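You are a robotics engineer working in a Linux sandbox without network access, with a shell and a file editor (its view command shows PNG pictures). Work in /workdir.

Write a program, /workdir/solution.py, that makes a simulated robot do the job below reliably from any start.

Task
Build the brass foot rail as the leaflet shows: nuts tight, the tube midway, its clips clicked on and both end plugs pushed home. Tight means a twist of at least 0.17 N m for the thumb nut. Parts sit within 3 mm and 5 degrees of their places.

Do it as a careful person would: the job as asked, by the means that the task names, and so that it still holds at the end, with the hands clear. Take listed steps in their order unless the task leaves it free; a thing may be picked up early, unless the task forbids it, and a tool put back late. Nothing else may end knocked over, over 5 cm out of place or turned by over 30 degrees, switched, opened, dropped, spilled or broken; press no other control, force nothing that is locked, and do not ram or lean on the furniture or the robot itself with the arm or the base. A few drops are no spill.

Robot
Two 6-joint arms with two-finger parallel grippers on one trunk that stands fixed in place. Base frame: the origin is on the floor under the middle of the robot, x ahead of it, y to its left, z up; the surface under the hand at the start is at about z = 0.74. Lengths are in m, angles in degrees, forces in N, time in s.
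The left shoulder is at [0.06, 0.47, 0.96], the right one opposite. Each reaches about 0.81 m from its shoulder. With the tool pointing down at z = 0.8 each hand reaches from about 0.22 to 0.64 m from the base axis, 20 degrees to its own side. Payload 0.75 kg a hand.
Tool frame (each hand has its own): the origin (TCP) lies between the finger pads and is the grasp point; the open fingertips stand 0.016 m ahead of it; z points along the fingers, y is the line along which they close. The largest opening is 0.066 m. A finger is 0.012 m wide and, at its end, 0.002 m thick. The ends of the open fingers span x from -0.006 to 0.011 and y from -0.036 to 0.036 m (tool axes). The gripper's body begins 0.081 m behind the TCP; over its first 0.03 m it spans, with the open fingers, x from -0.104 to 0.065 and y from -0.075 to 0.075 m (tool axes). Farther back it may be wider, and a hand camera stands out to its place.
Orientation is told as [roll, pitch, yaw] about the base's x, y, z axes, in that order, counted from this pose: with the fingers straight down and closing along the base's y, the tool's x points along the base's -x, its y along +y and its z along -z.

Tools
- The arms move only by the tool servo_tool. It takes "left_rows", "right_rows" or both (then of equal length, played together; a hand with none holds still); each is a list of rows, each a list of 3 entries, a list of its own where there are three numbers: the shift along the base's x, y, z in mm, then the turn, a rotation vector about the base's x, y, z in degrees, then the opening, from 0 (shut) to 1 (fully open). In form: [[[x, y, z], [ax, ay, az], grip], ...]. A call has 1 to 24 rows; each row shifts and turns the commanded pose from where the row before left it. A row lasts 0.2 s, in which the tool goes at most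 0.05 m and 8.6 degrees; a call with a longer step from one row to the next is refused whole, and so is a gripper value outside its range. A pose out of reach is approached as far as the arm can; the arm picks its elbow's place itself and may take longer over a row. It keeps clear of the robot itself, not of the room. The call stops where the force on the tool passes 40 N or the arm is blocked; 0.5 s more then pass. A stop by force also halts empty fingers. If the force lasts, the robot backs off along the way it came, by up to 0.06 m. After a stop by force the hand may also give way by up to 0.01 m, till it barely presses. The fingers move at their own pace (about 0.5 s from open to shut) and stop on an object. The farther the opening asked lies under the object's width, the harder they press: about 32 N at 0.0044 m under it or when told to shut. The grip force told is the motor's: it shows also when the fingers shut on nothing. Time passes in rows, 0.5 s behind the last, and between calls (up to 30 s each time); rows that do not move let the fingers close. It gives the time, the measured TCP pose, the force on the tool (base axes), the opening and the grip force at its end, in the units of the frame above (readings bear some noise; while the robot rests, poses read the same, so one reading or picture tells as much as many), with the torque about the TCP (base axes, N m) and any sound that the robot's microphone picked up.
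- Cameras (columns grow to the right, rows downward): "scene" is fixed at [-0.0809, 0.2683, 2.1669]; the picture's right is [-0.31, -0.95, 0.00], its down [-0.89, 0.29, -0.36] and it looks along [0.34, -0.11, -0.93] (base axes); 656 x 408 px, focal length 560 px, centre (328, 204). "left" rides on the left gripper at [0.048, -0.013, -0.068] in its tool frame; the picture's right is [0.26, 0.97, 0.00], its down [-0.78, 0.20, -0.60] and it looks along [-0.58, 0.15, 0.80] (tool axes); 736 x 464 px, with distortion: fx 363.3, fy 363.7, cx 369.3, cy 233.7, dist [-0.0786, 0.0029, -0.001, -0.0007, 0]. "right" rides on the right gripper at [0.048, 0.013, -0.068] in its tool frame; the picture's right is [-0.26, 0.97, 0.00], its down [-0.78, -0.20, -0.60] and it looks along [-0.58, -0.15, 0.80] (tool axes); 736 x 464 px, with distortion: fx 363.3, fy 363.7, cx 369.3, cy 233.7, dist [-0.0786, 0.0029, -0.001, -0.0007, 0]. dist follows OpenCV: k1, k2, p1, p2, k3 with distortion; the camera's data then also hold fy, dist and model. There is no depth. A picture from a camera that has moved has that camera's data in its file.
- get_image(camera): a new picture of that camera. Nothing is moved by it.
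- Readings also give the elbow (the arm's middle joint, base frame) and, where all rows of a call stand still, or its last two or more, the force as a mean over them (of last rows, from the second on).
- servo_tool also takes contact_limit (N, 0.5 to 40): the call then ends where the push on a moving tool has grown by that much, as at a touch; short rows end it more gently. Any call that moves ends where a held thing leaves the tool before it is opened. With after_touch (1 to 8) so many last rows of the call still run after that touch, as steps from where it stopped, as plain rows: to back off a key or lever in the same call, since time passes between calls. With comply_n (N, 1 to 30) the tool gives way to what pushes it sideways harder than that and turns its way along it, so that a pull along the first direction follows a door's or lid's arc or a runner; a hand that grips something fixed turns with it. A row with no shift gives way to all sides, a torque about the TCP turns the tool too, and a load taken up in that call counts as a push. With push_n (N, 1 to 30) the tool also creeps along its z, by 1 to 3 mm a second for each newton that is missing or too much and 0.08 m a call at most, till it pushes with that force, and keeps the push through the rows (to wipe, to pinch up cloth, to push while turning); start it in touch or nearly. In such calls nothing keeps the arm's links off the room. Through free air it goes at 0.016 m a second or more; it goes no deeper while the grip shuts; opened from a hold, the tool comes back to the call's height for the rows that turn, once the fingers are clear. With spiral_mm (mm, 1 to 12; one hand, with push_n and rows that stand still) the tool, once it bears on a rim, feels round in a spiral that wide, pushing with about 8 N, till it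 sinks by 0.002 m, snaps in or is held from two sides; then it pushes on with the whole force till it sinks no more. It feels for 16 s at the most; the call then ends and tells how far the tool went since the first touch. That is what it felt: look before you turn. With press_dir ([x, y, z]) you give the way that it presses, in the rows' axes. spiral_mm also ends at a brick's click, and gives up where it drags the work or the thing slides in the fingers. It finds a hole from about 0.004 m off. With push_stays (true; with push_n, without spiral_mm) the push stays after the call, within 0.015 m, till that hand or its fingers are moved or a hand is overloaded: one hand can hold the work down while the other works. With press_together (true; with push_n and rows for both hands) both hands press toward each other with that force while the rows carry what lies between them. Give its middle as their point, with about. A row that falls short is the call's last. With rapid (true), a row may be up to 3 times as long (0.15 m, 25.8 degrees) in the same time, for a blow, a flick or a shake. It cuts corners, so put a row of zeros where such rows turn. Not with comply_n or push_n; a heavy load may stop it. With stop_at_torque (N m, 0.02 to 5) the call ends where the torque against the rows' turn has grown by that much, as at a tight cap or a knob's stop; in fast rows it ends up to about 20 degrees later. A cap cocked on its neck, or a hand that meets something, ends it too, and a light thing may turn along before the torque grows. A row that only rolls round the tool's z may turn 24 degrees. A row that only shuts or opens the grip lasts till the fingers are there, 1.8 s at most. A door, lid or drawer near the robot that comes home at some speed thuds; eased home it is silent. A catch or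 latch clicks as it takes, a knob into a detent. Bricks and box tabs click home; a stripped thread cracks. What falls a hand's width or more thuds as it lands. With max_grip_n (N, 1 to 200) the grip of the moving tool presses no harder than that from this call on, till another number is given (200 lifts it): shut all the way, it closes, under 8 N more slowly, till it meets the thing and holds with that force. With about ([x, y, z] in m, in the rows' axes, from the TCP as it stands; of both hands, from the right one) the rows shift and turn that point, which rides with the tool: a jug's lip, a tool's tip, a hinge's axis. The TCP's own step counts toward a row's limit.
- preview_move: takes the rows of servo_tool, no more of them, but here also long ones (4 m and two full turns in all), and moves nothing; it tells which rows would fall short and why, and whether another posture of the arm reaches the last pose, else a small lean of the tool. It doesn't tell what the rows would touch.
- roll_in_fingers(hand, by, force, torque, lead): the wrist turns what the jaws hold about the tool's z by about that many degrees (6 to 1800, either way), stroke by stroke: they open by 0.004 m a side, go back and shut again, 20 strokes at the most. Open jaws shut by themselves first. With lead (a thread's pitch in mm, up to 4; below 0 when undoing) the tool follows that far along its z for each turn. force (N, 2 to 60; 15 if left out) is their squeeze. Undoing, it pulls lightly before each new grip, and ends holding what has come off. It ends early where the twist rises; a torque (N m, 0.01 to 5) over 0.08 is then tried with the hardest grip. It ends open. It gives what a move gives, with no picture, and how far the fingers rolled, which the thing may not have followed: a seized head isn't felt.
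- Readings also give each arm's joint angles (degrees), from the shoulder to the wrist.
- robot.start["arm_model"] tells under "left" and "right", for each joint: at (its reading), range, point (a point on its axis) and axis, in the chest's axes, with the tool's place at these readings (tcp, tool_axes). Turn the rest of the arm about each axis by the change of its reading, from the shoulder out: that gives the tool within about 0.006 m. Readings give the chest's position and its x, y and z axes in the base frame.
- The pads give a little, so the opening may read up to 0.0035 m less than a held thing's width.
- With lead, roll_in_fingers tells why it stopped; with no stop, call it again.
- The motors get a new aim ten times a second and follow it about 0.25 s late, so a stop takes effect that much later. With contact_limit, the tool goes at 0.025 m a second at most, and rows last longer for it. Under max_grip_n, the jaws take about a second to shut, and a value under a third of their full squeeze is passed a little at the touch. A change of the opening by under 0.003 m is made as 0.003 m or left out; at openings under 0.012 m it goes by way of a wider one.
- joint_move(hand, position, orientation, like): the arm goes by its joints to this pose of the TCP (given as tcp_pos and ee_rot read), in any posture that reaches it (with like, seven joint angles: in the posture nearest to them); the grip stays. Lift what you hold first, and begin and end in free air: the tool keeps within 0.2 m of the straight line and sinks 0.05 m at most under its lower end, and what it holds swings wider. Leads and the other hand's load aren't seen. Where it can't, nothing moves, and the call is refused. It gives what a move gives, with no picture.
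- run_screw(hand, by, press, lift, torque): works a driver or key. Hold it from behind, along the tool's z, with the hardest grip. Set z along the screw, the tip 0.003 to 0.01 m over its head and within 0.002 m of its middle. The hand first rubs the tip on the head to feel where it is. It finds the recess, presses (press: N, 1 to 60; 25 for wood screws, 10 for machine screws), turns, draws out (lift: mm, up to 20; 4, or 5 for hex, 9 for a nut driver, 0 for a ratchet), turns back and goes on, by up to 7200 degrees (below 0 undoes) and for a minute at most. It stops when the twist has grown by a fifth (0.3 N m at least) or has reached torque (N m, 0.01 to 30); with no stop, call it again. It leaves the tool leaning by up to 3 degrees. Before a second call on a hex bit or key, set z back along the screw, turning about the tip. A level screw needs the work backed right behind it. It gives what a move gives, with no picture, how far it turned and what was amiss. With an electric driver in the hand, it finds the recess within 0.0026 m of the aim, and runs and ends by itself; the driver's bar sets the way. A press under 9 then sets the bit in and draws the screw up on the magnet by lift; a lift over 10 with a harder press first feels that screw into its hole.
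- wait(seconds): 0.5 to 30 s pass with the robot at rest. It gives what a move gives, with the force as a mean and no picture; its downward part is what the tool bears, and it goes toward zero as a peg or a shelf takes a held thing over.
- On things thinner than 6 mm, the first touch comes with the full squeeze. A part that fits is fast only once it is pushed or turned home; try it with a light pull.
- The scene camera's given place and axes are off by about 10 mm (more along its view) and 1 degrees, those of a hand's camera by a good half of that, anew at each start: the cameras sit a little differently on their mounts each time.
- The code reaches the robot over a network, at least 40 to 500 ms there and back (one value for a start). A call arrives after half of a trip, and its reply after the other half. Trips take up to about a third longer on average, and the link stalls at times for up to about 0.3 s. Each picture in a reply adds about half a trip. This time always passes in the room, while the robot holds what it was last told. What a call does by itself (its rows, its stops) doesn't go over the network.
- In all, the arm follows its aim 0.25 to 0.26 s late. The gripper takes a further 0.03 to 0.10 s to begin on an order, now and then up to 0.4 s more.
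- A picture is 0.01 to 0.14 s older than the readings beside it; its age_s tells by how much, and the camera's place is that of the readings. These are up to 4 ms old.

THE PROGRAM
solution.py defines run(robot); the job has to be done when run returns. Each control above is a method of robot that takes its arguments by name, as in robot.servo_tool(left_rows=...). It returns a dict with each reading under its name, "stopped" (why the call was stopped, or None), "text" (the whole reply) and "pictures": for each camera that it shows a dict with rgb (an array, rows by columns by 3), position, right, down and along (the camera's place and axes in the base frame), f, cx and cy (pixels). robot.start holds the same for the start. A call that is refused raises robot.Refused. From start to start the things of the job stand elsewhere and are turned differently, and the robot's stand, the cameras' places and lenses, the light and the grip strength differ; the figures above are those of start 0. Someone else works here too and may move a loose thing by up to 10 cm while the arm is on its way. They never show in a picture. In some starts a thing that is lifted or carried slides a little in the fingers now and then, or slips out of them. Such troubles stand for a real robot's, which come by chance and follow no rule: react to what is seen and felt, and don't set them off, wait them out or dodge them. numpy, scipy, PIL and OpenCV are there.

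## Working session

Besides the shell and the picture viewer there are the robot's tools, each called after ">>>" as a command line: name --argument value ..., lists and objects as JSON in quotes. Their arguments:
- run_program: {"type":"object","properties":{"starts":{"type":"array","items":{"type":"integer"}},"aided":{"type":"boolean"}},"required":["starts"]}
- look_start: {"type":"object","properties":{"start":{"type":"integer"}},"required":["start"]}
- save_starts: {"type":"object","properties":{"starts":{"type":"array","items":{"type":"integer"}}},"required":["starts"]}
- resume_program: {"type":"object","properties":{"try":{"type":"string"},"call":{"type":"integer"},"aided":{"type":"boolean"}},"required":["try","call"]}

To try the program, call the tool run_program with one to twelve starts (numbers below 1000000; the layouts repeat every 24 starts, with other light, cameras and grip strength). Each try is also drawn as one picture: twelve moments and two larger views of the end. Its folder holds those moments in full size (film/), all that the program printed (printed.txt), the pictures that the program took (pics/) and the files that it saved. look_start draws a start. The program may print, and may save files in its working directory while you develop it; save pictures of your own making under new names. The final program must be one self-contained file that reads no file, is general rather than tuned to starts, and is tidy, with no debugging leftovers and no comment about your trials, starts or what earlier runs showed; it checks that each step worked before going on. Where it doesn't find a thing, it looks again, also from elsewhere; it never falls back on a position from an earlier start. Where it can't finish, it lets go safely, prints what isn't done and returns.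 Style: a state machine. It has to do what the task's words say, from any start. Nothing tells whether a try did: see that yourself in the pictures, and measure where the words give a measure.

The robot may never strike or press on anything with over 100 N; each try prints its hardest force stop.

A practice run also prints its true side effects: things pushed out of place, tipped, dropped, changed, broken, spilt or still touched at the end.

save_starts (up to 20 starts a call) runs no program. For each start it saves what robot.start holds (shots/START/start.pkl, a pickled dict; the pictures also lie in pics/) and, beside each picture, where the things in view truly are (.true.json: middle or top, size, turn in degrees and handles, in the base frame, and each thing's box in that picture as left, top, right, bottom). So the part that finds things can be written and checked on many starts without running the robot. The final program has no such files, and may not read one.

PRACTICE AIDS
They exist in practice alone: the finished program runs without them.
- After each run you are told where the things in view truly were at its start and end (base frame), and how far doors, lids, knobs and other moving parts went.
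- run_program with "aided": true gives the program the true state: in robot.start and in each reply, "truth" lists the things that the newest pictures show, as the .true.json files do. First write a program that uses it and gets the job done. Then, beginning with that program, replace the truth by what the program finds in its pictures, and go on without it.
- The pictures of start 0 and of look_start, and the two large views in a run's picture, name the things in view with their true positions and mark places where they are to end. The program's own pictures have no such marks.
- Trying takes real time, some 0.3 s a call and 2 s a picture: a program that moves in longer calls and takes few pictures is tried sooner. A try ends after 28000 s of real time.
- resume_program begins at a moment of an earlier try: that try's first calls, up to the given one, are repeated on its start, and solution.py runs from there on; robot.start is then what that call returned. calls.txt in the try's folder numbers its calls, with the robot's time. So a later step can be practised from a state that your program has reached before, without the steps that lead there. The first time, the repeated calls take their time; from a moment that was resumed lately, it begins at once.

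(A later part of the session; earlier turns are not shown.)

```bash
cd /workdir && cat src/50_rig.py src/52_survey.py
```

```text
# ---------------------------------------------------------------- moving and looking

PAD = np.array([3.2, 0, 9]) * MM


class Trouble(Exception):
    """A step did not go as it should."""


class Part(Frame):
    def __init__(self, model, kind):
        super().__init__(model, 6, SHAPES[kind])
        self.kind, self.merit = kind, 0.2

    @property
    def is_loose(self):
        return self.parent is None and self.kind in KIT

    def lay(self, T, shift, yaw):
        """Takes the part to lie on the table at about this pose; the spreads are in mm and degrees."""
        self.put(T, [0, 0, 0.1, 0.05, 0.05, 0] if T[2, 2] > 0.9999 else [0, 0, 3, 5, 5, 0])
        self.stir(shift, yaw)

    def stir(self, shift, yaw):
        """Allows for the part's having been pushed over the table."""
        self.loosen([shift, shift, 0, 0, 0, 0 if self.kind in ROUND and self.T[2, 2] > 0.9 else yaw])


class Rig:
    """The robot together with the estimate of its hands and of everything on the table."""

    def __init__(self, robot):
        self.robot, self.model = robot, Model()
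        self.arms = [Arm(self.model, name, robot.start) for name in HANDS]
        self.left, self.right = self.arms
        self.scene_camera = Frame(self.model)
        self.scene_camera.put(camera_pose(robot.start["pictures"]["scene"]), [8, 8, 10, 0.7, 0.7, 0.7])
        self.board, self.parts, self.obstacles = None, [], [Part(self.model, "trunk")]
        self.obstacles[0].put(pose(EZ * robot.start["chest position"][2]), [0] * 6)
        self.reply, self.clicks, self.last_seen = robot.start, 0, None
        self.dropped, self.failed, self.phantoms = set(), [], []

    def other(self, arm):
        return self.right if arm is self.left else self.left

    def loose(self, kind=None):
        return [part for part in self.parts if part.is_loose and kind in (None, part.kind)]

    def room(self, *without):
        held = [arm.held for arm in self.arms]
        return Room([b for b in self.parts + self.obstacles if b not in without and b not in held])

    def fitted_near(self, point, distance=0.11):
        return [self.board] + [part for part in self.parts if isinstance(part.parent, Part)
                               and part.shape.distance(carry(inv(part.T), [point]))[0] < distance]

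    def forget(self, part):
        self.parts.remove(part)
        self.model.spare.append(part.index)

    def lose(self, part):
        """Takes note that a part has come down somewhere near, perhaps tipped over."""
        for arm in self.arms:
            if arm.held is part:
                arm.held, arm.weight = None, 0.0
        self.last_seen = part.p
        self.dropped.add(part.kind)
        self.forget(part)

    def take(self, reply):
        for arm in self.arms:
            arm.take(reply)
        self.reply = reply
        heard = str(reply.get("heard"))
        self.clicks = max(self.clicks + heard.count("snap") + heard.count("click") - heard.count("pop"), 0)
        if reply.get("heard"): log('HEARD', reply["heard"])
        return reply

    def check_loads(self):
        for arm in self.arms:
            part = arm.held
            if part is not None and arm.width < arm.hold.width - 0.008:
                arm.held, arm.weight = None, 0.0
                if self.other(arm).held is not part:
                    self.lose(part)
                raise Trouble(f"the {part.kind} slipped out of the fingers")

    def play(self, courses, speed=1.0, may_stop=False, **options):
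        """Sends each arm through its (joint command, grip) stations; gives the reason of a stop where one may come."""
        rows = {arm: [] for arm in courses}
        for stations in zip(*courses.values()):
            goals = dict(zip(courses, stations))
            count = 1
            while True:
                steps = {}
                for arm, (q, _) in goals.items():
                    poses = [arm.linkage.forward(p) for p in np.linspace(arm.command, q, count + 1)]
                    steps[arm] = np.array([gap(a, b) for a, b in zip(poses, poses[1:])])
                all_steps = np.vstack(list(steps.values()))
                excess = max(np.linalg.norm(all_steps[:, :3], axis=1).max() / (0.045 * speed),
                             np.linalg.norm(all_steps[:, 3:], axis=1).max() / (8.4 * DEG * min(2 * speed, 2 if options.get("rapid") else 1)))
                if excess <= 1:
                    break
                count = max(count + 1, int(count * excess))
            for arm, (q, grip) in goals.items():
                rows[arm] += [[(s[:3] / MM).tolist(), (s[3:] / DEG).tolist(), min(float(grip) / arm.OPENING, 1.0)] for s in steps[arm]]
                arm.command, arm.grip = q, grip
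        for first in range(0, len(next(iter(rows.values()))), 24):
            part = {arm.name + "_rows": rows[arm][first:first + 24] for arm in rows}
            stopped = self.take(self.robot.servo_tool(**part, **options))["stopped"]
            if stopped:
                log('  STOP', stopped)
                for arm in courses:
                    arm.command, arm.adrift = arm.command_for(arm.q), True
            self.check_loads()
            if stopped and not may_stop:
                raise Trouble(f"the arm was stopped ({stopped})")
            if stopped:
                return stopped
        return None

    def anchor(self, arm):
        """Sets the arm's command anew, in free air, so that it is known exactly."""
        arm.lag.reset_offsets()
        command = arm.command_for(arm.q)
        T = arm.linkage.forward(command)
        angles = Rotation.from_matrix(T[:3, :3] @ TOOL_DOWN).as_euler("xyz", degrees=True)
        try:
            self.take(self.robot.joint_move(hand=arm.name, position=T[:3, 3].tolist(), orientation=angles.tolist(),
                                            like=self.reply[arm.name + "_joint angles"]))
            arm.command, arm.adrift = command, False
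        except self.robot.Refused:
            pass

    def lines(self, ways, grip=None, pushes=None, rest=0, pace=8 * DEG):
        """For each arm, the stations that take up its joints' friction, then lead its tool straight through true poses."""
        legs = {arm: [(A, gap(A, B)) for A, B in zip([arm.T] + way, way)] for arm, way in ways.items()}
        counts = [1 + int(max(max(norm(step[:3]) / 0.03, norm(step[3:]) / pace) for _, step in together))
                  for together in zip(*legs.values())]
        courses = {}
        for arm in ways:
            push = pushes.get(arm) if pushes else None
            qs = [arm.q] + [arm.joints_for(moved(A, step * (i + 1) / count))
                            for (A, step), count in zip(legs[arm], counts) for i in range(count)]
            commands = [arm.command_for(q, arm.way_to(q, before), push) for before, q in zip(qs, qs[1:])]
            commands.insert(0, arm.command_for(arm.q, arm.way_to(qs[1]), push))
            courses[arm] = [(q, arm.grip if grip is None else grip) for q in commands + commands[-1:] * rest]
        return courses

    def glide_all(self, goals, grip=None, pushes=None, rest=1, speed=0.5, **options):
        """Takes the tools straight to true poses: through free air, or pushing on what they meet."""
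        before = {arm: arm.q for arm in goals}
        stopped = self.play(self.lines({arm: [T] for arm, T in goals.items()}, grip, pushes, rest), speed, **options)
        if rest and not pushes and not stopped:
            for arm in goals:
                arm.learn(before[arm])
        return stopped

    def glide(self, arm, T, grip=None, push=None, rest=1, speed=0.5, **options):
        return self.glide_all({arm: T}, grip, None if push is None else {arm: push}, rest, speed, **options)

    def set_grip(self, width, *arms):
        self.play({arm: [(arm.command, width)] * 2 for arm in arms})

    def settle(self, goals, slack=(0.7, 0.7, 1.5), point=PAD, tries=6, most=7 * MM):
        """Corrects the commands till a point on each tool is truly where its goal pose puts it; gives what is left."""
        def miss(arm):
            return np.abs(carry(goals[arm], point) - carry(arm.T, point))

        for attempt in range(tries + 4):
            courses, before = {}, {arm: arm.q for arm in goals}
            for arm, T in goals.items():
                there = (miss(arm) < np.array(slack) * MM).all() and norm(gap(arm.T, T)[3:]) < 0.7 * DEG
                if there or attempt >= tries and norm(miss(arm)) < 3.5 * MM:
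                    continue
                q = arm.joints_for(T)
                needed = np.abs(q - arm.q) > np.array([0.04, 0.08, 0.07, 0.12, 0.12, 0.2]) * DEG
                command = np.where(needed, arm.command_for(q, np.sign(q - arm.q)), arm.command)
                detour = command - np.eye(6)[1] * np.sign(command[1] - arm.command_for(q)[1]) * 0.6 * DEG
                courses[arm] = [(detour, arm.grip), (command, arm.grip), (command, arm.grip)]
            if not courses:
                break
            self.play(courses)
            for arm in courses:
                if norm(miss(arm)) < 8 * MM:
                    arm.learn(before[arm])
        left = max(norm(miss(arm)) for arm in goals)
        if left > most:
            raise Trouble("the hand does not get to where it is sent")
        return left

    def raised(self, arm, q, rise, stretch=0.585):
        """Joints of a pose that much higher, drawn in toward the shoulder where the reach needs it."""
        T = shifted(arm.true_at(q), EZ * rise)
        inward = unit((arm.linkage.shoulder - T[:3, 3]) * [1, 1, 0])
        while rise and arm.linkage.stretch(T) > stretch:
            T = shifted(T, inward * 0.002)
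        return arm.joints_for(T)

    def route(self, arm, goal, width, margin=0.012):
        """Joint waypoints that keep hand and load clear of everything on the way to a goal."""
        room = self.room()
        load = None if arm.held is None else carry(inv(arm.T) @ arm.held.T, arm.held.shape.hull)
        ends = [room.arm_gap(arm, q, width, load) for q in (arm.q, goal)]
        options = []
        for rise in (0, 0.03, 0.06, 0.1, 0.14, 0.19):
            way = [arm.q, self.raised(arm, arm.q, rise), self.raised(arm, goal, rise), goal]
            limits = [min(margin, ends[0] - MM), margin, min(margin, ends[1] - MM)]
            if rise == 0:
                limits[1] = min(limits)
            spare = min(room.arm_gap(arm, q, width, load) - limit for a, b, limit in zip(way, way[1:], limits)
                        for q in np.linspace(a, b, 2 + int(np.abs(b - a) @ [30, 30, 20, 12, 12, 6])))
            if spare >= 0:
                return way[1:]
            options.append((spare, rise, way[1:]))
        return max(options, key=lambda option: option[:2])[2]

    def travel(self, goals, grip=None, rest=2):
        """Takes the arms through free air to true poses."""
        courses, since = {}, {}
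        for arm, T in goals.items():
            if arm.adrift:
                self.anchor(arm)
            way = self.route(arm, arm.joints_for(T), arm.width if grip is None else grip)
            before = [q for q in [arm.q] + way if norm(q - way[-1]) > 1e-3] or way
            since[arm] = before[-1]
            commands = [arm.command_for(q) for q in way[:2] if norm(q - way[-1]) > 1e-3 and norm(q - arm.q) > 1e-3]
            last = arm.command_for(way[-1], 0.8 * arm.way_to(way[-1], before[-1]))
            courses[arm] = [(q, arm.grip if grip is None else grip) for q in commands + [last] * (1 + rest)]
        longest = max(map(len, courses.values()))
        courses = {arm: course + course[-1:] * (longest - len(course)) for arm, course in courses.items()}
        self.play(courses, 0.7 if any(arm.held for arm in goals) else 1.0)
        for arm in goals if rest else ():
            arm.learn(np.where(np.abs(arm.q - since[arm]) > 2 * DEG, since[arm], arm.q))

    def picture(self, arm=None):
        """A new picture of a hand's camera, or of the scene camera."""
        name = "scene" if arm is None else arm.name
        data = self.robot.get_image(camera=name)["pictures"][name]
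        if arm is not None:
            arm.stands_at(between(arm.linkage.forward(arm.q), camera_pose(data) @ inv(arm.mount), 0.6))
        picture = Picture(data, self.scene_camera if arm is None else arm.camera)
        grid, T = picture.grid(12), picture.camera.T
        seen = cast(self.in_sight(arm), T[:3, 3], picture.rays(grid) @ T[:3, :3].T)[1]
        picture.sort_colours(grid[seen == TABLE])
        return picture

    def in_sight(self, arm):
        return self.parts + self.obstacles + ([] if arm is None else arm.fingers)

    def measure(self, picture, bodies, least=0.2):
        """Refines the estimate by those bodies of whose edges the picture shows enough; gives the share of each."""
        model, shares = self.model, {}
        x, P = model.x.copy(), model.P.copy()
        while bodies:
            shares.update(zip(bodies, model.fit([(picture, body) for body in bodies], self.in_sight(picture.camera.parent))))
            if not any(0 < shares[body] < least for body in bodies):
                break
            model.x, model.P = x.copy(), P.copy()
            bodies = [body for body in bodies if shares[body] >= least]
        return shares


# ---------------------------------------------------------------- surveying the table

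# Turns, in degrees, by which a part may lie tipped over, and those from which it falls back upright.
UPRIGHT = (0, 0, 0)
TIPS = {"block": [(90, 0, 0)], "bracket": [(79.4, 0, 0), (0, 135, 0), (180, 0, 0)], "nut": [(90, 0, 0)],
        "clip": [(0, 90, 0), (90, 0, 0), (180, 0, 0)], "plug": [(83, 0, 0), (180, 0, 0)]}
LEANS = {"block": [(50, 0, 0)], "bracket": [(30, 0, 0), (0, 40, 0)], "nut": [(42, 0, 0)], "clip": [(40, 0, 0)], "plug": []}


def view_of(rig, arm, x, y, distance, swing=0.0, z=TABLE_Z):
    """The tool's pose from which the hand's camera looks at a point, turned aside by swing degrees."""
    target, room, options = np.array([x, y, z]), rig.room(), []
    bearing = np.arctan2(*(target - arm.linkage.shoulder)[1::-1]) + arm.side * swing * DEG
    for lean in range(20, -41, -10):
        R = turn(EZ * bearing) @ TOOL_DOWN @ turn(EY * lean * DEG)
        T = pose(target - R @ (unit(arm.mount[:3, :3] @ [0, -0.25, 1]) * distance + arm.mount[:3, 3]), R)
        if min(room.body_gap(T), room.finger_gap(T, arm.OPENING)) > 0.015:
            options.append((strain(arm, T) + ((lean - 20) / 40) ** 2, T))
    cost, T = min(options, key=lambda option: option[0], default=(np.inf, None))
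    return T if cost < np.inf else None


def calibrate_cameras(rig):
    """Measures, by the open fingers, how each camera sits on its hand."""
    waiting = list(rig.arms)
    for x, y, swing, least in ((0.42, 0.42, 0, 0.6), (0.52, 0.38, 40, 0.6), (0.42, 0.34, -30, 0.55), (0.45, 0.45, 15, 0.4)):
        rig.travel({arm: view_of(rig, arm, x, arm.side * y, 0.35, swing) for arm in waiting}, Arm.OPENING)
        for arm in list(waiting):
            arm.camera.put(arm.mount, arm.MOUNT_SPREAD, arm)
            shares = rig.measure(rig.picture(arm), arm.fingers, 0)
            log('fingers', arm.name, np.round(list(shares.values()), 2), rig.model.x[arm.camera.index] / U)
            if np.mean(list(shares.values())) > least:
                waiting.remove(arm)
        if not waiting:
            return
    raise Trouble("a hand's camera does not show its fingers")


def find_from_above(rig, kinds):
    """Finds big things in the scene camera's picture; gives those found, by kind."""
    picture = rig.picture()
    colours = picture.material * np.float32(1 / 255)
    robot = cv2.morphologyEx(((colours[STEEL] > 0.5) & (colours[PAPER] < 0.3)).astype(np.float32), cv2.MORPH_OPEN, patch(9))
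    table = cv2.dilate(Expected(picture, []).bare, patch(11)) * (1 - robot)
    reach = 0.25 * picture.focal[0] / norm(picture.camera.p - [0.5, 0, TABLE_Z])
    looks = {"board": (0.52, 0, colours[WALNUT] * (1 - colours[STEEL]), table, [0.1, 0.02, 0.02]),
             "tube": (0.42, 0.012, colours[BRASS], table, [6, 0.2, 0]),
             "leaflet": (0.75, 0, cv2.morphologyEx(colours[PAPER], cv2.MORPH_CLOSE, patch(15)), 1 - robot, [2, 1, 1])}
    found = {}
    for kind in kinds:
        x, rise, evidence, seen, spread = looks[kind]
        rest = lying(kind, rise=rise)
        pixel = picture.project(carry(inv(picture.camera.T), [carry(rest, SHAPES[kind].middle) + EX * x]))[0]
        score, T = match_shape(picture, SHAPES[kind], rest, np.arange(45, 136, 3) * DEG, pixel, reach, evidence, seen)
        if score > 0.5:
            found[kind] = Part(rig.model, kind)
            found[kind].put(T, [60, 60, *spread, 4])
            (rig.obstacles if kind == "leaflet" else rig.parts).append(found[kind])
    if "board" in found:
        rig.board = found["board"]
    shares = rig.measure(picture, list({rig.board, *found.values()} - {None}), 0.1)
    log('from above', [(p.kind, round(v, 2)) for p, v in shares.items()])
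    return found


def observe(rig, picture, spared=None):
    """Measures the loose parts in a hand's picture, forgets those gone and adds new ones; gives the known ones' shares."""
    arm = picture.camera.parent
    expected = Expected(picture, rig.in_sight(arm))
    shown = [part for part in rig.loose() if expected.in_view(part.shape, part.T) > 0.3]
    shares = rig.measure(picture, [rig.board] + [body for body in rig.obstacles if body.kind == "leaflet"] + shown, 0.25)
    expected = Expected(picture, rig.in_sight(arm))
    for part in shown:
        in_view = expected.in_view(part.shape, part.T)
        part.merit = min(part.merit + in_view * (shares[part] - 0.4), 0.6)
        gone = in_view > 0.7 and expected.presence(part) + shares[part] < (0.4 if part.kind == "nut" else 0.8)
        if gone:
            shares[part] = 0.0
        if (gone or part.merit < 0) and part is not spared:
            log('  gone', part.kind, part.p, round(shares[part], 2), expected.presence(part))
            rig.forget(part)
    expected = Expected(picture, rig.in_sight(arm))
    tips = [(kind, tip) for kind in TIPS for tip in [UPRIGHT] + TIPS[kind] * (kind in rig.dropped)]
    props = [body for body in rig.parts + rig.obstacles if body.kind == "tube rests" or body is rig.board or body.is_loose or body.kind in ("block", "bracket")]
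    for score, kind, T in sightings(picture, expected, tips, "nut" in fallen(rig)):
        in_view = expected.in_view(SHAPES[kind], T)
        score += 0.1 * (kind in missing(rig))
        refuted = sum(norm(T[:3, 3] - phantom[:3, 3]) < 0.015 for phantom in rig.phantoms) > 1
        if score > (0.5 if kind in fallen(rig) else 0.6) and in_view > 0.4 and score + in_view > 1.2 and not refuted:
            log('  sighted', kind, round(score, 2), T[:3, 3] * 1e3, T[2, :3])
            adopt(rig, picture, kind, [T] + (propped(picture, props, SHAPES[kind], T) if kind in fallen(rig) else []))
    return shares


def adopt(rig, picture, kind, poses):
    """Adds a new part at that of some poses which is free and which the picture's edges bear out best, if any."""
    model, room, shape = rig.model, Room(rig.parts), SHAPES[kind]
    core = np.concatenate([np.linspace(middle - half / 2, middle + half / 2, 5) for middle, half, _ in shape.solids])
    part = Part(model, kind)
    rig.parts.append(part)
    x, P, best = model.x, model.P, (0.4, None, model.x, model.P)
    for T in poses:
        if room.gap_to(carry(T, core), False) > -MM:
            model.x, model.P = x.copy(), P.copy()
            part.lay(T, 8, 8)
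            best = max(best, (rig.measure(picture, [part], 0.4)[part], T, model.x, model.P), key=lambda trial: trial[0])
    share, part.base, model.x, model.P = best
    part.merit = share - 0.4
    if part.base is None:
        rig.forget(part)
    else: log('  new', kind, round(share, 2), part.p * 1e3, part.T[2, :3], truth_near(rig, kind, part.p, .06))


def look_from(rig, views):
    """Observes the table by each arm that can take its view, given as (x, y, distance, swing)."""
    poses = {arm: view_of(rig, arm, *view) for arm, view in views.items()}
    poses = {arm: T for arm, T in poses.items() if T is not None}
    if poses:
        rig.travel({arm: poses.get(arm, park_pose(arm)) for arm in rig.arms}, Arm.OPENING)
    for arm in poses:
        observe(rig, rig.picture(arm))


def survey(rig):
    """Looks over the board and both sides of the table, which also shows how the arms truly stand."""
    x, y = rig.board.p[:2]
    for ahead, aside, distance, swing in ((0, 0.13, 0.35, 0), (0, 0.22, 0.28, -50), (0, 0.2, 0.28, 75), (-0.2, 0.14, 0.35, -20)):
        look_from(rig, {arm: (x + ahead, y + arm.side * aside, distance, swing) for arm in rig.arms})
    for x, y, swing in ((0.38, 0.43, 0), (0.58, 0.4, 40)):
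        look_from(rig, {arm: (x, arm.side * y, 0.35, swing) for arm in rig.arms})


def missing(rig):
    return [kind for kind, count in KIT.items() if sum(part.kind == kind for part in rig.parts) < count]


def fallen(rig):
    return rig.dropped.intersection(missing(rig))


def search(rig, offset):
    """Looks round where a part was last seen, then all over the table, for as long as small parts are missing."""
    views, near = [], rig.last_seen
    if near is not None:
        arms = sorted(rig.arms, key=lambda arm: norm(near - arm.linkage.shoulder))
        views += [{arms[i]: (*near[:2], distance, swing + offset)}
                  for i, distance, swing in ((0, 0.3, 0), (0, 0.3, 60), (0, 0.3, -60), (1, 0.35, 0), (0, 0.2, 20))]
    for swing in (offset - 35, offset + 50):
        views += [{arm: (x, arm.side * y, 0.29, swing) for arm in rig.arms}
                  for x, y in ((0.66, 0.32), (0.6, 0.52), (0.36, 0.52), (0.3, 0.28), (0.5, 0.3))]
        views += [{arm: (rig.board.p[0] + ahead, rig.board.p[1] + arm.side * 0.06, 0.27, swing)}
                  for arm in rig.arms for ahead in (-0.25, -0.1, 0.1)]
    for view in views:
        if set(missing(rig)) <= {"tube"}:
            return
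        log('search', missing(rig))
        look_from(rig, view)


def park_pose(arm):
    return pose((0.26, arm.side * 0.44, 1.04), turn(EZ * arm.side * 20 * DEG) @ TOOL_DOWN)


def park(rig, *arms):
    """Takes arms to their own sides of the table."""
    goals = {arm: park_pose(arm) for arm in arms if norm(arm.p - park_pose(arm)[:3, 3]) > 0.03}
    if goals:
        rig.travel(goals, rest=0)
```

```bash
cd /workdir && cat src/60_carry.py src/70_nuts.py
```

```text
# ---------------------------------------------------------------- picking up, putting down and fitting

def approach(rig, arm, part, T, opening):
    """Brings the hand before a loose part and looks again; gives the motion by which the part lies otherwise than thought."""
    before, rig.last_seen = part.T, part.p
    park(rig, rig.other(arm))
    for view in (backed(T, 0.055), view_of(rig, arm, *part.p[:2], 0.2, 0, part.p[2])):
        if view is not None:
            rig.travel({arm: view}, opening)
            part.stir(4, 5)
            share = observe(rig, rig.picture(arm), part).get(part, 0)
            log('  approach', part.kind, arm.name, round(share, 2), gap(before, part.T) / U)
            if share > 0.3:
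                break
    else:
        rig.phantoms.append(before)
        rig.forget(part)
        raise Trouble(f"the {part.kind} is not where it was")
    motion = part.T @ inv(before)
    if strain(arm, motion @ T, planning=False) + crowding(rig.room(part), [motion @ T], opening, -0.5 * MM, -4 * MM) == np.inf:
        raise Trouble(f"the hand has no room at the {part.kind}")
    if arm.adrift or norm(gap(arm.T, backed(motion @ T, 0.055))[:3]) > 0.02:
        rig.travel({arm: backed(motion @ T, 0.055)})
    return motion


def grasp(rig, leg):
    arm, hold, part = leg.arm, leg.hold, leg.part
    T = approach(rig, arm, part, leg.grasp, hold.opening) @ leg.grasp
    rig.glide(arm, backed(T, 0.022))
    rig.settle({arm: backed(T, 0.022)}, (1.5, 1.5, 2.5), tries=3, most=5 * MM)
    rig.glide(arm, shifted(T, EZ * 0.5 * MM))
    rig.settle({arm: shifted(T, EZ * 0.5 * MM)}, (1, 1, 1), tries=4, most=3.5 * MM)
    log('  at', gap(T, arm.T) / U)
    rig.set_grip(0, arm)
    log('  width', arm.width, gap(T, arm.T) / U)
    if abs(arm.width + 0.0015 - hold.width) > 0.005:
        rig.set_grip(hold.opening, arm)
        rig.glide(arm, backed(arm.T, 0.055), push=0 * EZ)
        rig.lose(part)
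        raise Trouble(f"the fingers missed the {part.kind}")
    local = inv(T) @ part.T
    local[[0, 2], 3] = (inv(arm.T) @ part.T)[[0, 2], 3]
    part.put(local, [0.6, 0.3, 0.6, 0.5, 0.7, 0.5], arm)
    arm.held, arm.hold, arm.weight, part.merit = part, hold, WEIGHT[part.kind], 0.55
    rig.glide(arm, arm.true_at(rig.raised(arm, arm.q, 0.045, max(0.585, arm.linkage.stretch(arm.T)))), rest=2)
    check_hold(rig, arm)


def see_hold(rig, picture, references=()):
    """Measures how the part sits in the fingers, and how the hand stands to some fitted things; tells whether it could.

    That the part has slid a little, or far, is believed only where it explains the picture clearly better.
    """
    arm, model = picture.camera.parent, rig.model
    part, x, P, trials = arm.held, model.x, model.P, []
    before = part.local
    for slide, sink, tip, doubt in ((0.15, 0, 0.2, 0), (1.5, 1.5, 3, 0.1), (2.5, 6, 10, 0.15)):
        model.x, model.P = x.copy(), P.copy()
        part.loosen([slide, slide / 5, slide, tip / 4, tip, tip / 4])
        part.loosen_along(arm.T[2, :3] * [1, 0, 1] * sink)
        share = rig.measure(picture, [part, *references], 0.25)[part]
        log('    trial', slide, round(share, 2), gap(before, part.local) / U)
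        if not trials or part.shape.distance(carry(inv(part.local), [PAD]))[0] < 3 * MM:
            trials.append((share - doubt, share, model.x, model.P))
        if sink and max(trial[0] for trial in trials) > 0.75 * part.merit:
            break
    _, share, model.x, model.P = max(trials, key=lambda trial: trial[0])
    log('  hold', part.kind, round(share, 2), gap(before, part.local) / U, 'width', arm.width)
    part.share = share
    if share > 0.27:
        arm.hold.tool, part.merit = inv(part.local), max(share, 0.45)
    return share > 0.27


def check_hold(rig, arm, references=()):
    if not see_hold(rig, rig.picture(arm), references):
        raise Trouble(f"the {arm.held.kind} can't be made out in the fingers")


def tool_for(arm, T_part):
    """The tool's pose that gives the held part this pose."""
    return T_part @ inv(arm.held.local)


def turn_frame(arm, T_part, T_tool):
    """Takes that likeness of the held part for its frame which has pose T_part when the tool is at T_tool."""
    part = arm.held
    if T_tool is None:
        raise Trouble(f"the {part.kind} is not held so that it can be set in place")
    part.base = part.base @ min(likenesses(part.kind), key=lambda like: norm(gap(T_tool @ part.local @ like, T_part)[3:]))
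    arm.hold.tool = inv(part.local)


def release(rig, arm, opening):
    """Opens the fingers and draws the hand back from its part."""
    rig.last_seen, arm.held, arm.weight = arm.held.p, None, 0.0
    rig.set_grip(opening, arm)
    rig.glide(arm, backed(arm.T, 0.055), rest=2)


def put_down(rig, arm, rest):
    """Sets the held part down. One that is not set upright may tip, and has to be looked for."""
    part = arm.held
    turn_frame(arm, rest, best_reach(arm, rig.room(), part.kind, rest, arm.hold, planning=False)[1])
    rig.travel({arm: shifted(tool_for(arm, rest), EZ * 0.03)})
    picture = rig.picture(arm)
    if see_hold(rig, picture):
        observe(rig, picture)
    else:
        rig.dropped.add(part.kind)
    if rig.room().gap_to(footprint(part, rest), table=False) < 2 * MM:
        raise Trouble(f"the spot for the {part.kind} is not free")
    rig.glide(arm, shifted(tool_for(arm, rest), EZ * 0.008))
    arm.weight = 0.0
    rig.glide(arm, tool_for(arm, rest), push=-1.5 * EZ, speed=0.15)
    log('  put down', gap(rest, part.T) / U)
    part.merit = 0.3
    part.lay(flat_pose(*part.p[:2], rest[2, 3], yaw_of(part.T)), 3, 3)
    release(rig, arm, arm.hold.opening)
    if rest[2, 2] < 0.99:
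        rig.lose(part)


def put_aside(rig, arm):
    """Sets a held part down on a free spot, upright if that can be done."""
    part, room = arm.held, rig.room()
    for margin, tip in [(0.025, UPRIGHT), (0.01, UPRIGHT)] + [(0.035, tip) for tip in LEANS[part.kind] + TIPS[part.kind]]:
        legs = (Leg(best_reach(arm, room, part.kind, rest, arm.hold, planning=False)[0], part, arm, arm.hold, rest=rest)
                for rest in resting_places(rig, part, [room], margin, arm, arm, tip))
        for leg in cheapest(itertools.islice((leg for leg in legs if leg.cost < np.inf), 40)):
            return put_down(rig, arm, leg.rest)
    raise Trouble(f"there is no spot for the {part.kind}")


def let_go(rig):
    """Lowers what the hands hold onto whatever is below, opens them and draws them back."""
    arms = [arm for arm in rig.arms if arm.held is not None]
    part, room = arms[0].held, rig.room()
    points = carry(part.T, part.shape.hull)
    fall = next(d for d in np.arange(0, 1, 2 * MM) if room.gap_to(points - EZ * d) < MM
                or min(room.arm_gap(arm, arm.joints_for(shifted(arm.T, -EZ * d)), arm.width, None) for arm in arms) < MM)
    rig.glide_all({arm: shifted(arm.T, -EZ * fall) for arm in arms}, speed=0.2, may_stop=True)
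    rig.lose(part)
    rig.set_grip(arms[0].hold.opening, *arms)
    rig.glide_all({arm: backed(arm.T, 0.055) for arm in arms})


def draw_nearer(rig, drag):
    arm, part = drag.arm, drag.part
    hole = carry(part.T, drag.hole)
    shift = carry(approach(rig, arm, part, drag.poses[0], 0), hole) - hole
    poses = [shifted(T, shift) for T in drag.poses]
    rig.glide(arm, shifted(poses[0], EZ * 0.006))
    rig.settle({arm: shifted(poses[0], EZ * 0.006)}, (0.8, 0.8, 1.5), FINGERTIP.mean(0))
    rig.glide(arm, poses[0], push=-2 * EZ, speed=0.15)
    log('  hooked', gap(poses[0], arm.T) / U)
    rig.play(rig.lines({arm: poses[1:]}, pushes={arm: -2.5 * EZ}, rest=1), 0.12)
    log('  drawn', gap(poses[-1], arm.T) / U)
    part.lay(shifted(drag.end, shift), 8, 10)
    rig.last_seen = part.p
    rig.dropped.add(part.kind)
    rig.glide(arm, shifted(arm.T, EZ * 0.012), rest=0)
    rig.glide(arm, backed(arm.T, 0.06), rest=2)
    observe(rig, rig.picture(arm))


def line_up(rig, arm, place, out):
    """Holds the part that far before its place, and looks at both."""
    T = tool_for(arm, place.at(out))
    if strain(arm, T, planning=False) == np.inf:
        raise Trouble(f"the {place.kind} has turned too far in the fingers")
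    (rig.glide(arm, T, rest=2) if norm(arm.p - T[:3, 3]) < 0.025 else rig.travel({arm: T}))
    if place.kind == "plug":
        place.host.part.loosen([1.5, 0, 0, 0, 0, 0])
    check_hold(rig, arm, rig.fitted_near(place.at()[:3, 3]))


def fit(rig, arm, place):
    """Threads the held part onto its studs or into its seat and lets it go there."""
    part = arm.held
    turn_frame(arm, place.at(), place.reach(arm, rig.room(), arm.hold, planning=False)[1])
    line_up(rig, arm, place, place.clear + 0.024)
    entered = max(place.clear - 0.008, place.short)
    slack, veer, push = 0.6 + 0.9 * np.abs(place.axis), np.zeros(3), -place.axis * (place.kind != "plug")
    for x, y in ((0, 0), (0, 0), (0, 1), (0, -1), (1, 0), (-1, 0), (1, 1), (-1, -1), (1, -1), (-1, 1)):
        line_up(rig, arm, place, place.clear + 0.007)

        def tool_at(out):
            return tool_for(arm, place.at(out) @ pose(np.array([x, y, 0]) * 1.1 * MM - veer))

        rig.settle({arm: tool_at(place.clear + 0.003)}, slack, part.local[:3, 3])
        log('  settled', gap(place.at(), part.T) / U)
        rig.glide(arm, tool_at(entered), push=push, speed=0.15, rest=2)
        log('  entered', gap(place.at(), part.T) / U)
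        check_hold(rig, arm, rig.fitted_near(place.at()[:3, 3]))
        miss, angle = place.miss(part)
        log('  miss', miss / MM, angle / DEG, 'want', entered / MM)
        if miss[2] < (entered + place.clear) / 2 and norm(miss[:2]) < 3 * MM and angle < 5 * DEG:
            break
        veer = np.clip(miss * [0.3, 0.3, 0], -1.3 * MM, 1.3 * MM)
    else:
        rig.glide(arm, shifted(arm.T, place.axis * 0.03))
        raise Trouble(f"the {place.kind} does not go into its place")
    if place.kind != "plug":
        arm.weight = 0.0
    if entered > place.short:
        rig.glide(arm, tool_at(place.short), push=push, speed=0.2, rest=2)
        log('  home', gap(place.at(), part.T) / U)
    place.part, place.tries, place.turns = part, 0, 0.0
    part.put(inv(place.base.T) @ place.at(place.short), [0.6, 0.6, 0.6, 0.3, 0.3, 0.3], place.base)
    release(rig, arm, place.opening(arm.hold))
    check_place(rig, arm, place)


def see_seat(rig, picture, place):
    """Measures a fitted part; tells whether the picture shows it in its seat."""
    part = place.part
    part.loosen(np.r_[0.3 + 2.5 * np.abs(place.home[:3, 2]), [0.3] * 3])
    shares = rig.measure(picture, rig.fitted_near(part.p), 0.25)
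    miss, angle = place.miss(part)
    play = 1 + max(miss[2], 0) / 0.01
    log('  check', place.kind, [(p.kind, round(s, 2)) for p, s in shares.items()], miss / MM, angle / DEG)
    return shares[part] > 0.25 and miss[2] < place.most and norm(miss[:2]) < 3 * MM * play and angle < 5 * DEG * play


def check_place(rig, arm, place):
    """Gives how far a fitted part is from home. One that no view shows in its seat counts as loose again."""
    part, stand = place.part, arm.T
    picture = rig.picture(arm)
    if see_seat(rig, picture, place):
        return place.miss(part)[0][2]
    views = [view_of(rig, arm, *part.p[:2], distance, swing, part.p[2])
             for distance, swing in ((0.18, 0), (0.2, 50), (0.2, -50), (0.27, 20), (0.3, -20))]
    for view in [view for view in views if view is not None][:2]:
        rig.travel({arm: view})
        picture = rig.picture(arm)
        if see_seat(rig, picture, place):
            rig.travel({arm: stand})
            return place.miss(part)[0][2]
    place.part, place.finished, rig.last_seen = None, False, part.p
    rig.dropped.add(place.kind)
    part.put(part.T, [3, 3, 4, 4, 4, 4])
    if rig.measure(picture, [part], 0.3)[part] < 0.3:
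        rig.forget(part)
    raise Trouble(f"the {place.kind} is not in its place")




# ---------------------------------------------------------------- turning the nuts

STROKE_OPENING, PITCH = 27.5 * MM, 1 * MM


class Stroke:
    """A clockwise turn of the hand about a stud, from one bearing to another."""

    def __init__(self, cost, arm, hold, first, last):
        self.cost, self.arm, self.hold, self.first, self.last = cost, arm, hold, first, last

    def poses(self, seat):
        count = 2 + int((self.last - self.first) / (16 * DEG))
        return [seat @ pose(R=turn(-EZ * a)) @ self.hold.tool for a in np.linspace(self.first, self.last, count)]


def plan_stroke(rig, nut, seat):
    """The longest stroke, with room to spare, that an arm can make round a nut on its seat."""
    room, step = rig.room(nut), 3 * DEG
    best = Stroke(np.inf, None, None, 0, 0)
    for lean in sorted(range(-60, 61, 6), key=abs):
        if best.cost < 1 + (lean / 40) ** 2:
            break
        hold = Hold((0, 0, 9.2 + min(abs(lean), 30) / 15), EY, 21.6, lean)
        poses = [seat @ pose(R=turn(-EZ * i * step)) @ hold.tool for i in range(120)]
        for arm in rig.arms:
            costs, rolls = np.array([strain(arm, T) for T in poses]) / 2, np.zeros(120)
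            for i in np.flatnonzero(costs < np.inf):
                upper = carry(poses[i], (FINGER_SKIN + FINGER_SIDE * STROKE_OPENING / 2)[FINGER_SKIN[:, 2] < 0])
                spare = min(room.gap_to(upper), room.body_gap(poses[i]) + 0.004)
                costs[i] += max(1 - spare / 0.004, 0) ** 2 * 4 if spare > -0.003 else np.inf
                rolls[i] = arm.joints_for(poses[i])[5]
            costs[np.abs(rolls - np.roll(rolls, 1)) > 4] = np.inf
            for count in range(4, 56):
                spans = costs[(np.arange(120)[:, None] + np.arange(count + 1)) % 120]
                total = 50 / count + 0.5 * (spans.mean(1) + spans.max(1)) + (lean / 40) ** 2
                if total.min() < best.cost:
                    best = Stroke(total.min(), arm, hold, total.argmin() * step, (total.argmin() + count) * step)
    if best.arm is None:
        raise Trouble("no hand has room to turn the nut")
    return best


def straddle(rig, arm, T):
    """Sets the slightly open fingers down on both sides of a nut, or corrects them where they stand there."""
    for _ in range(5):
        if not arm.adrift and norm(arm.p - T[:3, 3]) < 8 * MM and rig.settle({arm: T}, (1.6, 1.6, 2), tries=2, most=np.inf) < 3.5 * MM:
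            return
        if arm.adrift:
            rig.glide(arm, backed(T, 0.03), push=0 * EZ)
            rig.anchor(arm)
        rig.glide(arm, backed(T, 0.014))
        if rig.settle({arm: backed(T, 0.014)}, (1, 1, 2), tries=4, most=np.inf) < 5 * MM:
            rig.glide(arm, T, push=0 * EZ, speed=0.2, rest=2)
        log('  straddle', gap(T, arm.T) / U)
    raise Trouble("the fingers don't go down round the nut")


def turn_nut(rig, arm, poses, limit, fast):
    """Grips the nut and turns it through the poses; gives the angle, and whether the twist reached its limit."""
    straddle(rig, arm, poses[0])
    start = arm.T
    course = [(arm.command, 0)] + rig.lines({arm: poses[1:]}, 0, {arm: -EZ}, rest=1, pace=17 * DEG)[arm][1:]
    stopped = rig.play({arm: course}, 1.0 if fast else 0.25, True, rapid=fast, stop_at_torque=limit)
    angle, width = norm(gap(start, arm.T)[3:]), arm.width
    log('    stroke', round(angle / DEG), 'of', round(norm(gap(poses[0], poses[-1])[3:]) / DEG), limit, 'from', gap(poses[0], start)[:3] / MM, 'w', width,
        'M', arm.torque, 'end', (carry(arm.T, PAD) - carry(poses[0], PAD)) / MM)
    if not 0.016 < width < 0.026 or stopped and "torque" not in stopped:
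        rig.set_grip(STROKE_OPENING, arm)
        raise Trouble("the fingers lost the nut")
    return angle, bool(stopped)


def turn_back(rig, arm, poses):
    """Opens the fingers a little and goes back to the first of the poses."""
    opening = [(arm.command_for(arm.joints_for(poses[-1])), STROKE_OPENING)] * 2
    back = rig.lines({arm: poses[-2::-1]}, STROKE_OPENING, rest=1, pace=17 * DEG)[arm]
    rig.play({arm: opening + back}, rapid=True)


def work_nut(rig, stroke, place, limits, fast):
    """Looks at a nut, then makes a stroke for each limit of the twist; gives its height and whether a limit was reached."""
    arm = stroke.arm

    def left():
        return max(THREAD_Z - PLATE_Z - place.turns * PITCH, 0)

    rig.travel({arm: backed(stroke.poses(place.at())[0], 0.045)}, STROKE_OPENING)
    place.part.put(shifted(place.home, EZ * left()), [0.5, 0.5, 0, 0.2, 0.2, 0], rig.board)
    height = check_place(rig, arm, place)
    log('  height', round(height / MM, 1), 'turns', round(place.turns, 2), truth_near(rig, 'nut', place.part.p))
    for limit in limits:
        poses = stroke.poses(place.at(left() / 3))[:None if fast else 5]
        angle, firm = turn_nut(rig, arm, poses, limit, fast)
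        place.turns += angle / (2 * np.pi)
        if firm:
            rig.set_grip(STROKE_OPENING, arm)
            break
        turn_back(rig, arm, poses)
    rig.glide(arm, backed(arm.T, 0.03), push=0 * EZ, rest=0)
    return height, firm


def tighten_nut(rig, place):
    """Runs a nut down its stud, then pulls it on till it stands well over the twist that is asked for."""
    stroke = plan_stroke(rig, place.part, place.at())
    log('stroke', stroke.arm.name, stroke.hold.lean, round(stroke.first / DEG), round(stroke.last / DEG), round(stroke.cost, 1))
    park(rig, rig.other(stroke.arm))
    strokes = 1 + int(3.6 * 2 * np.pi / (stroke.last - stroke.first))
    for _ in range(5):
        if work_nut(rig, stroke, place, [0.2] * strokes, True)[1] or place.turns > 7:
            height, firm = work_nut(rig, stroke, place, (0.3, 0.28, 0.24, 0.2), False)
            down, slipping = height < 3.5 * MM, place.turns > 10
            if firm and (down or place.turns > 5) or down and slipping:
                return
    raise Trouble("the nut does not come tight")
```

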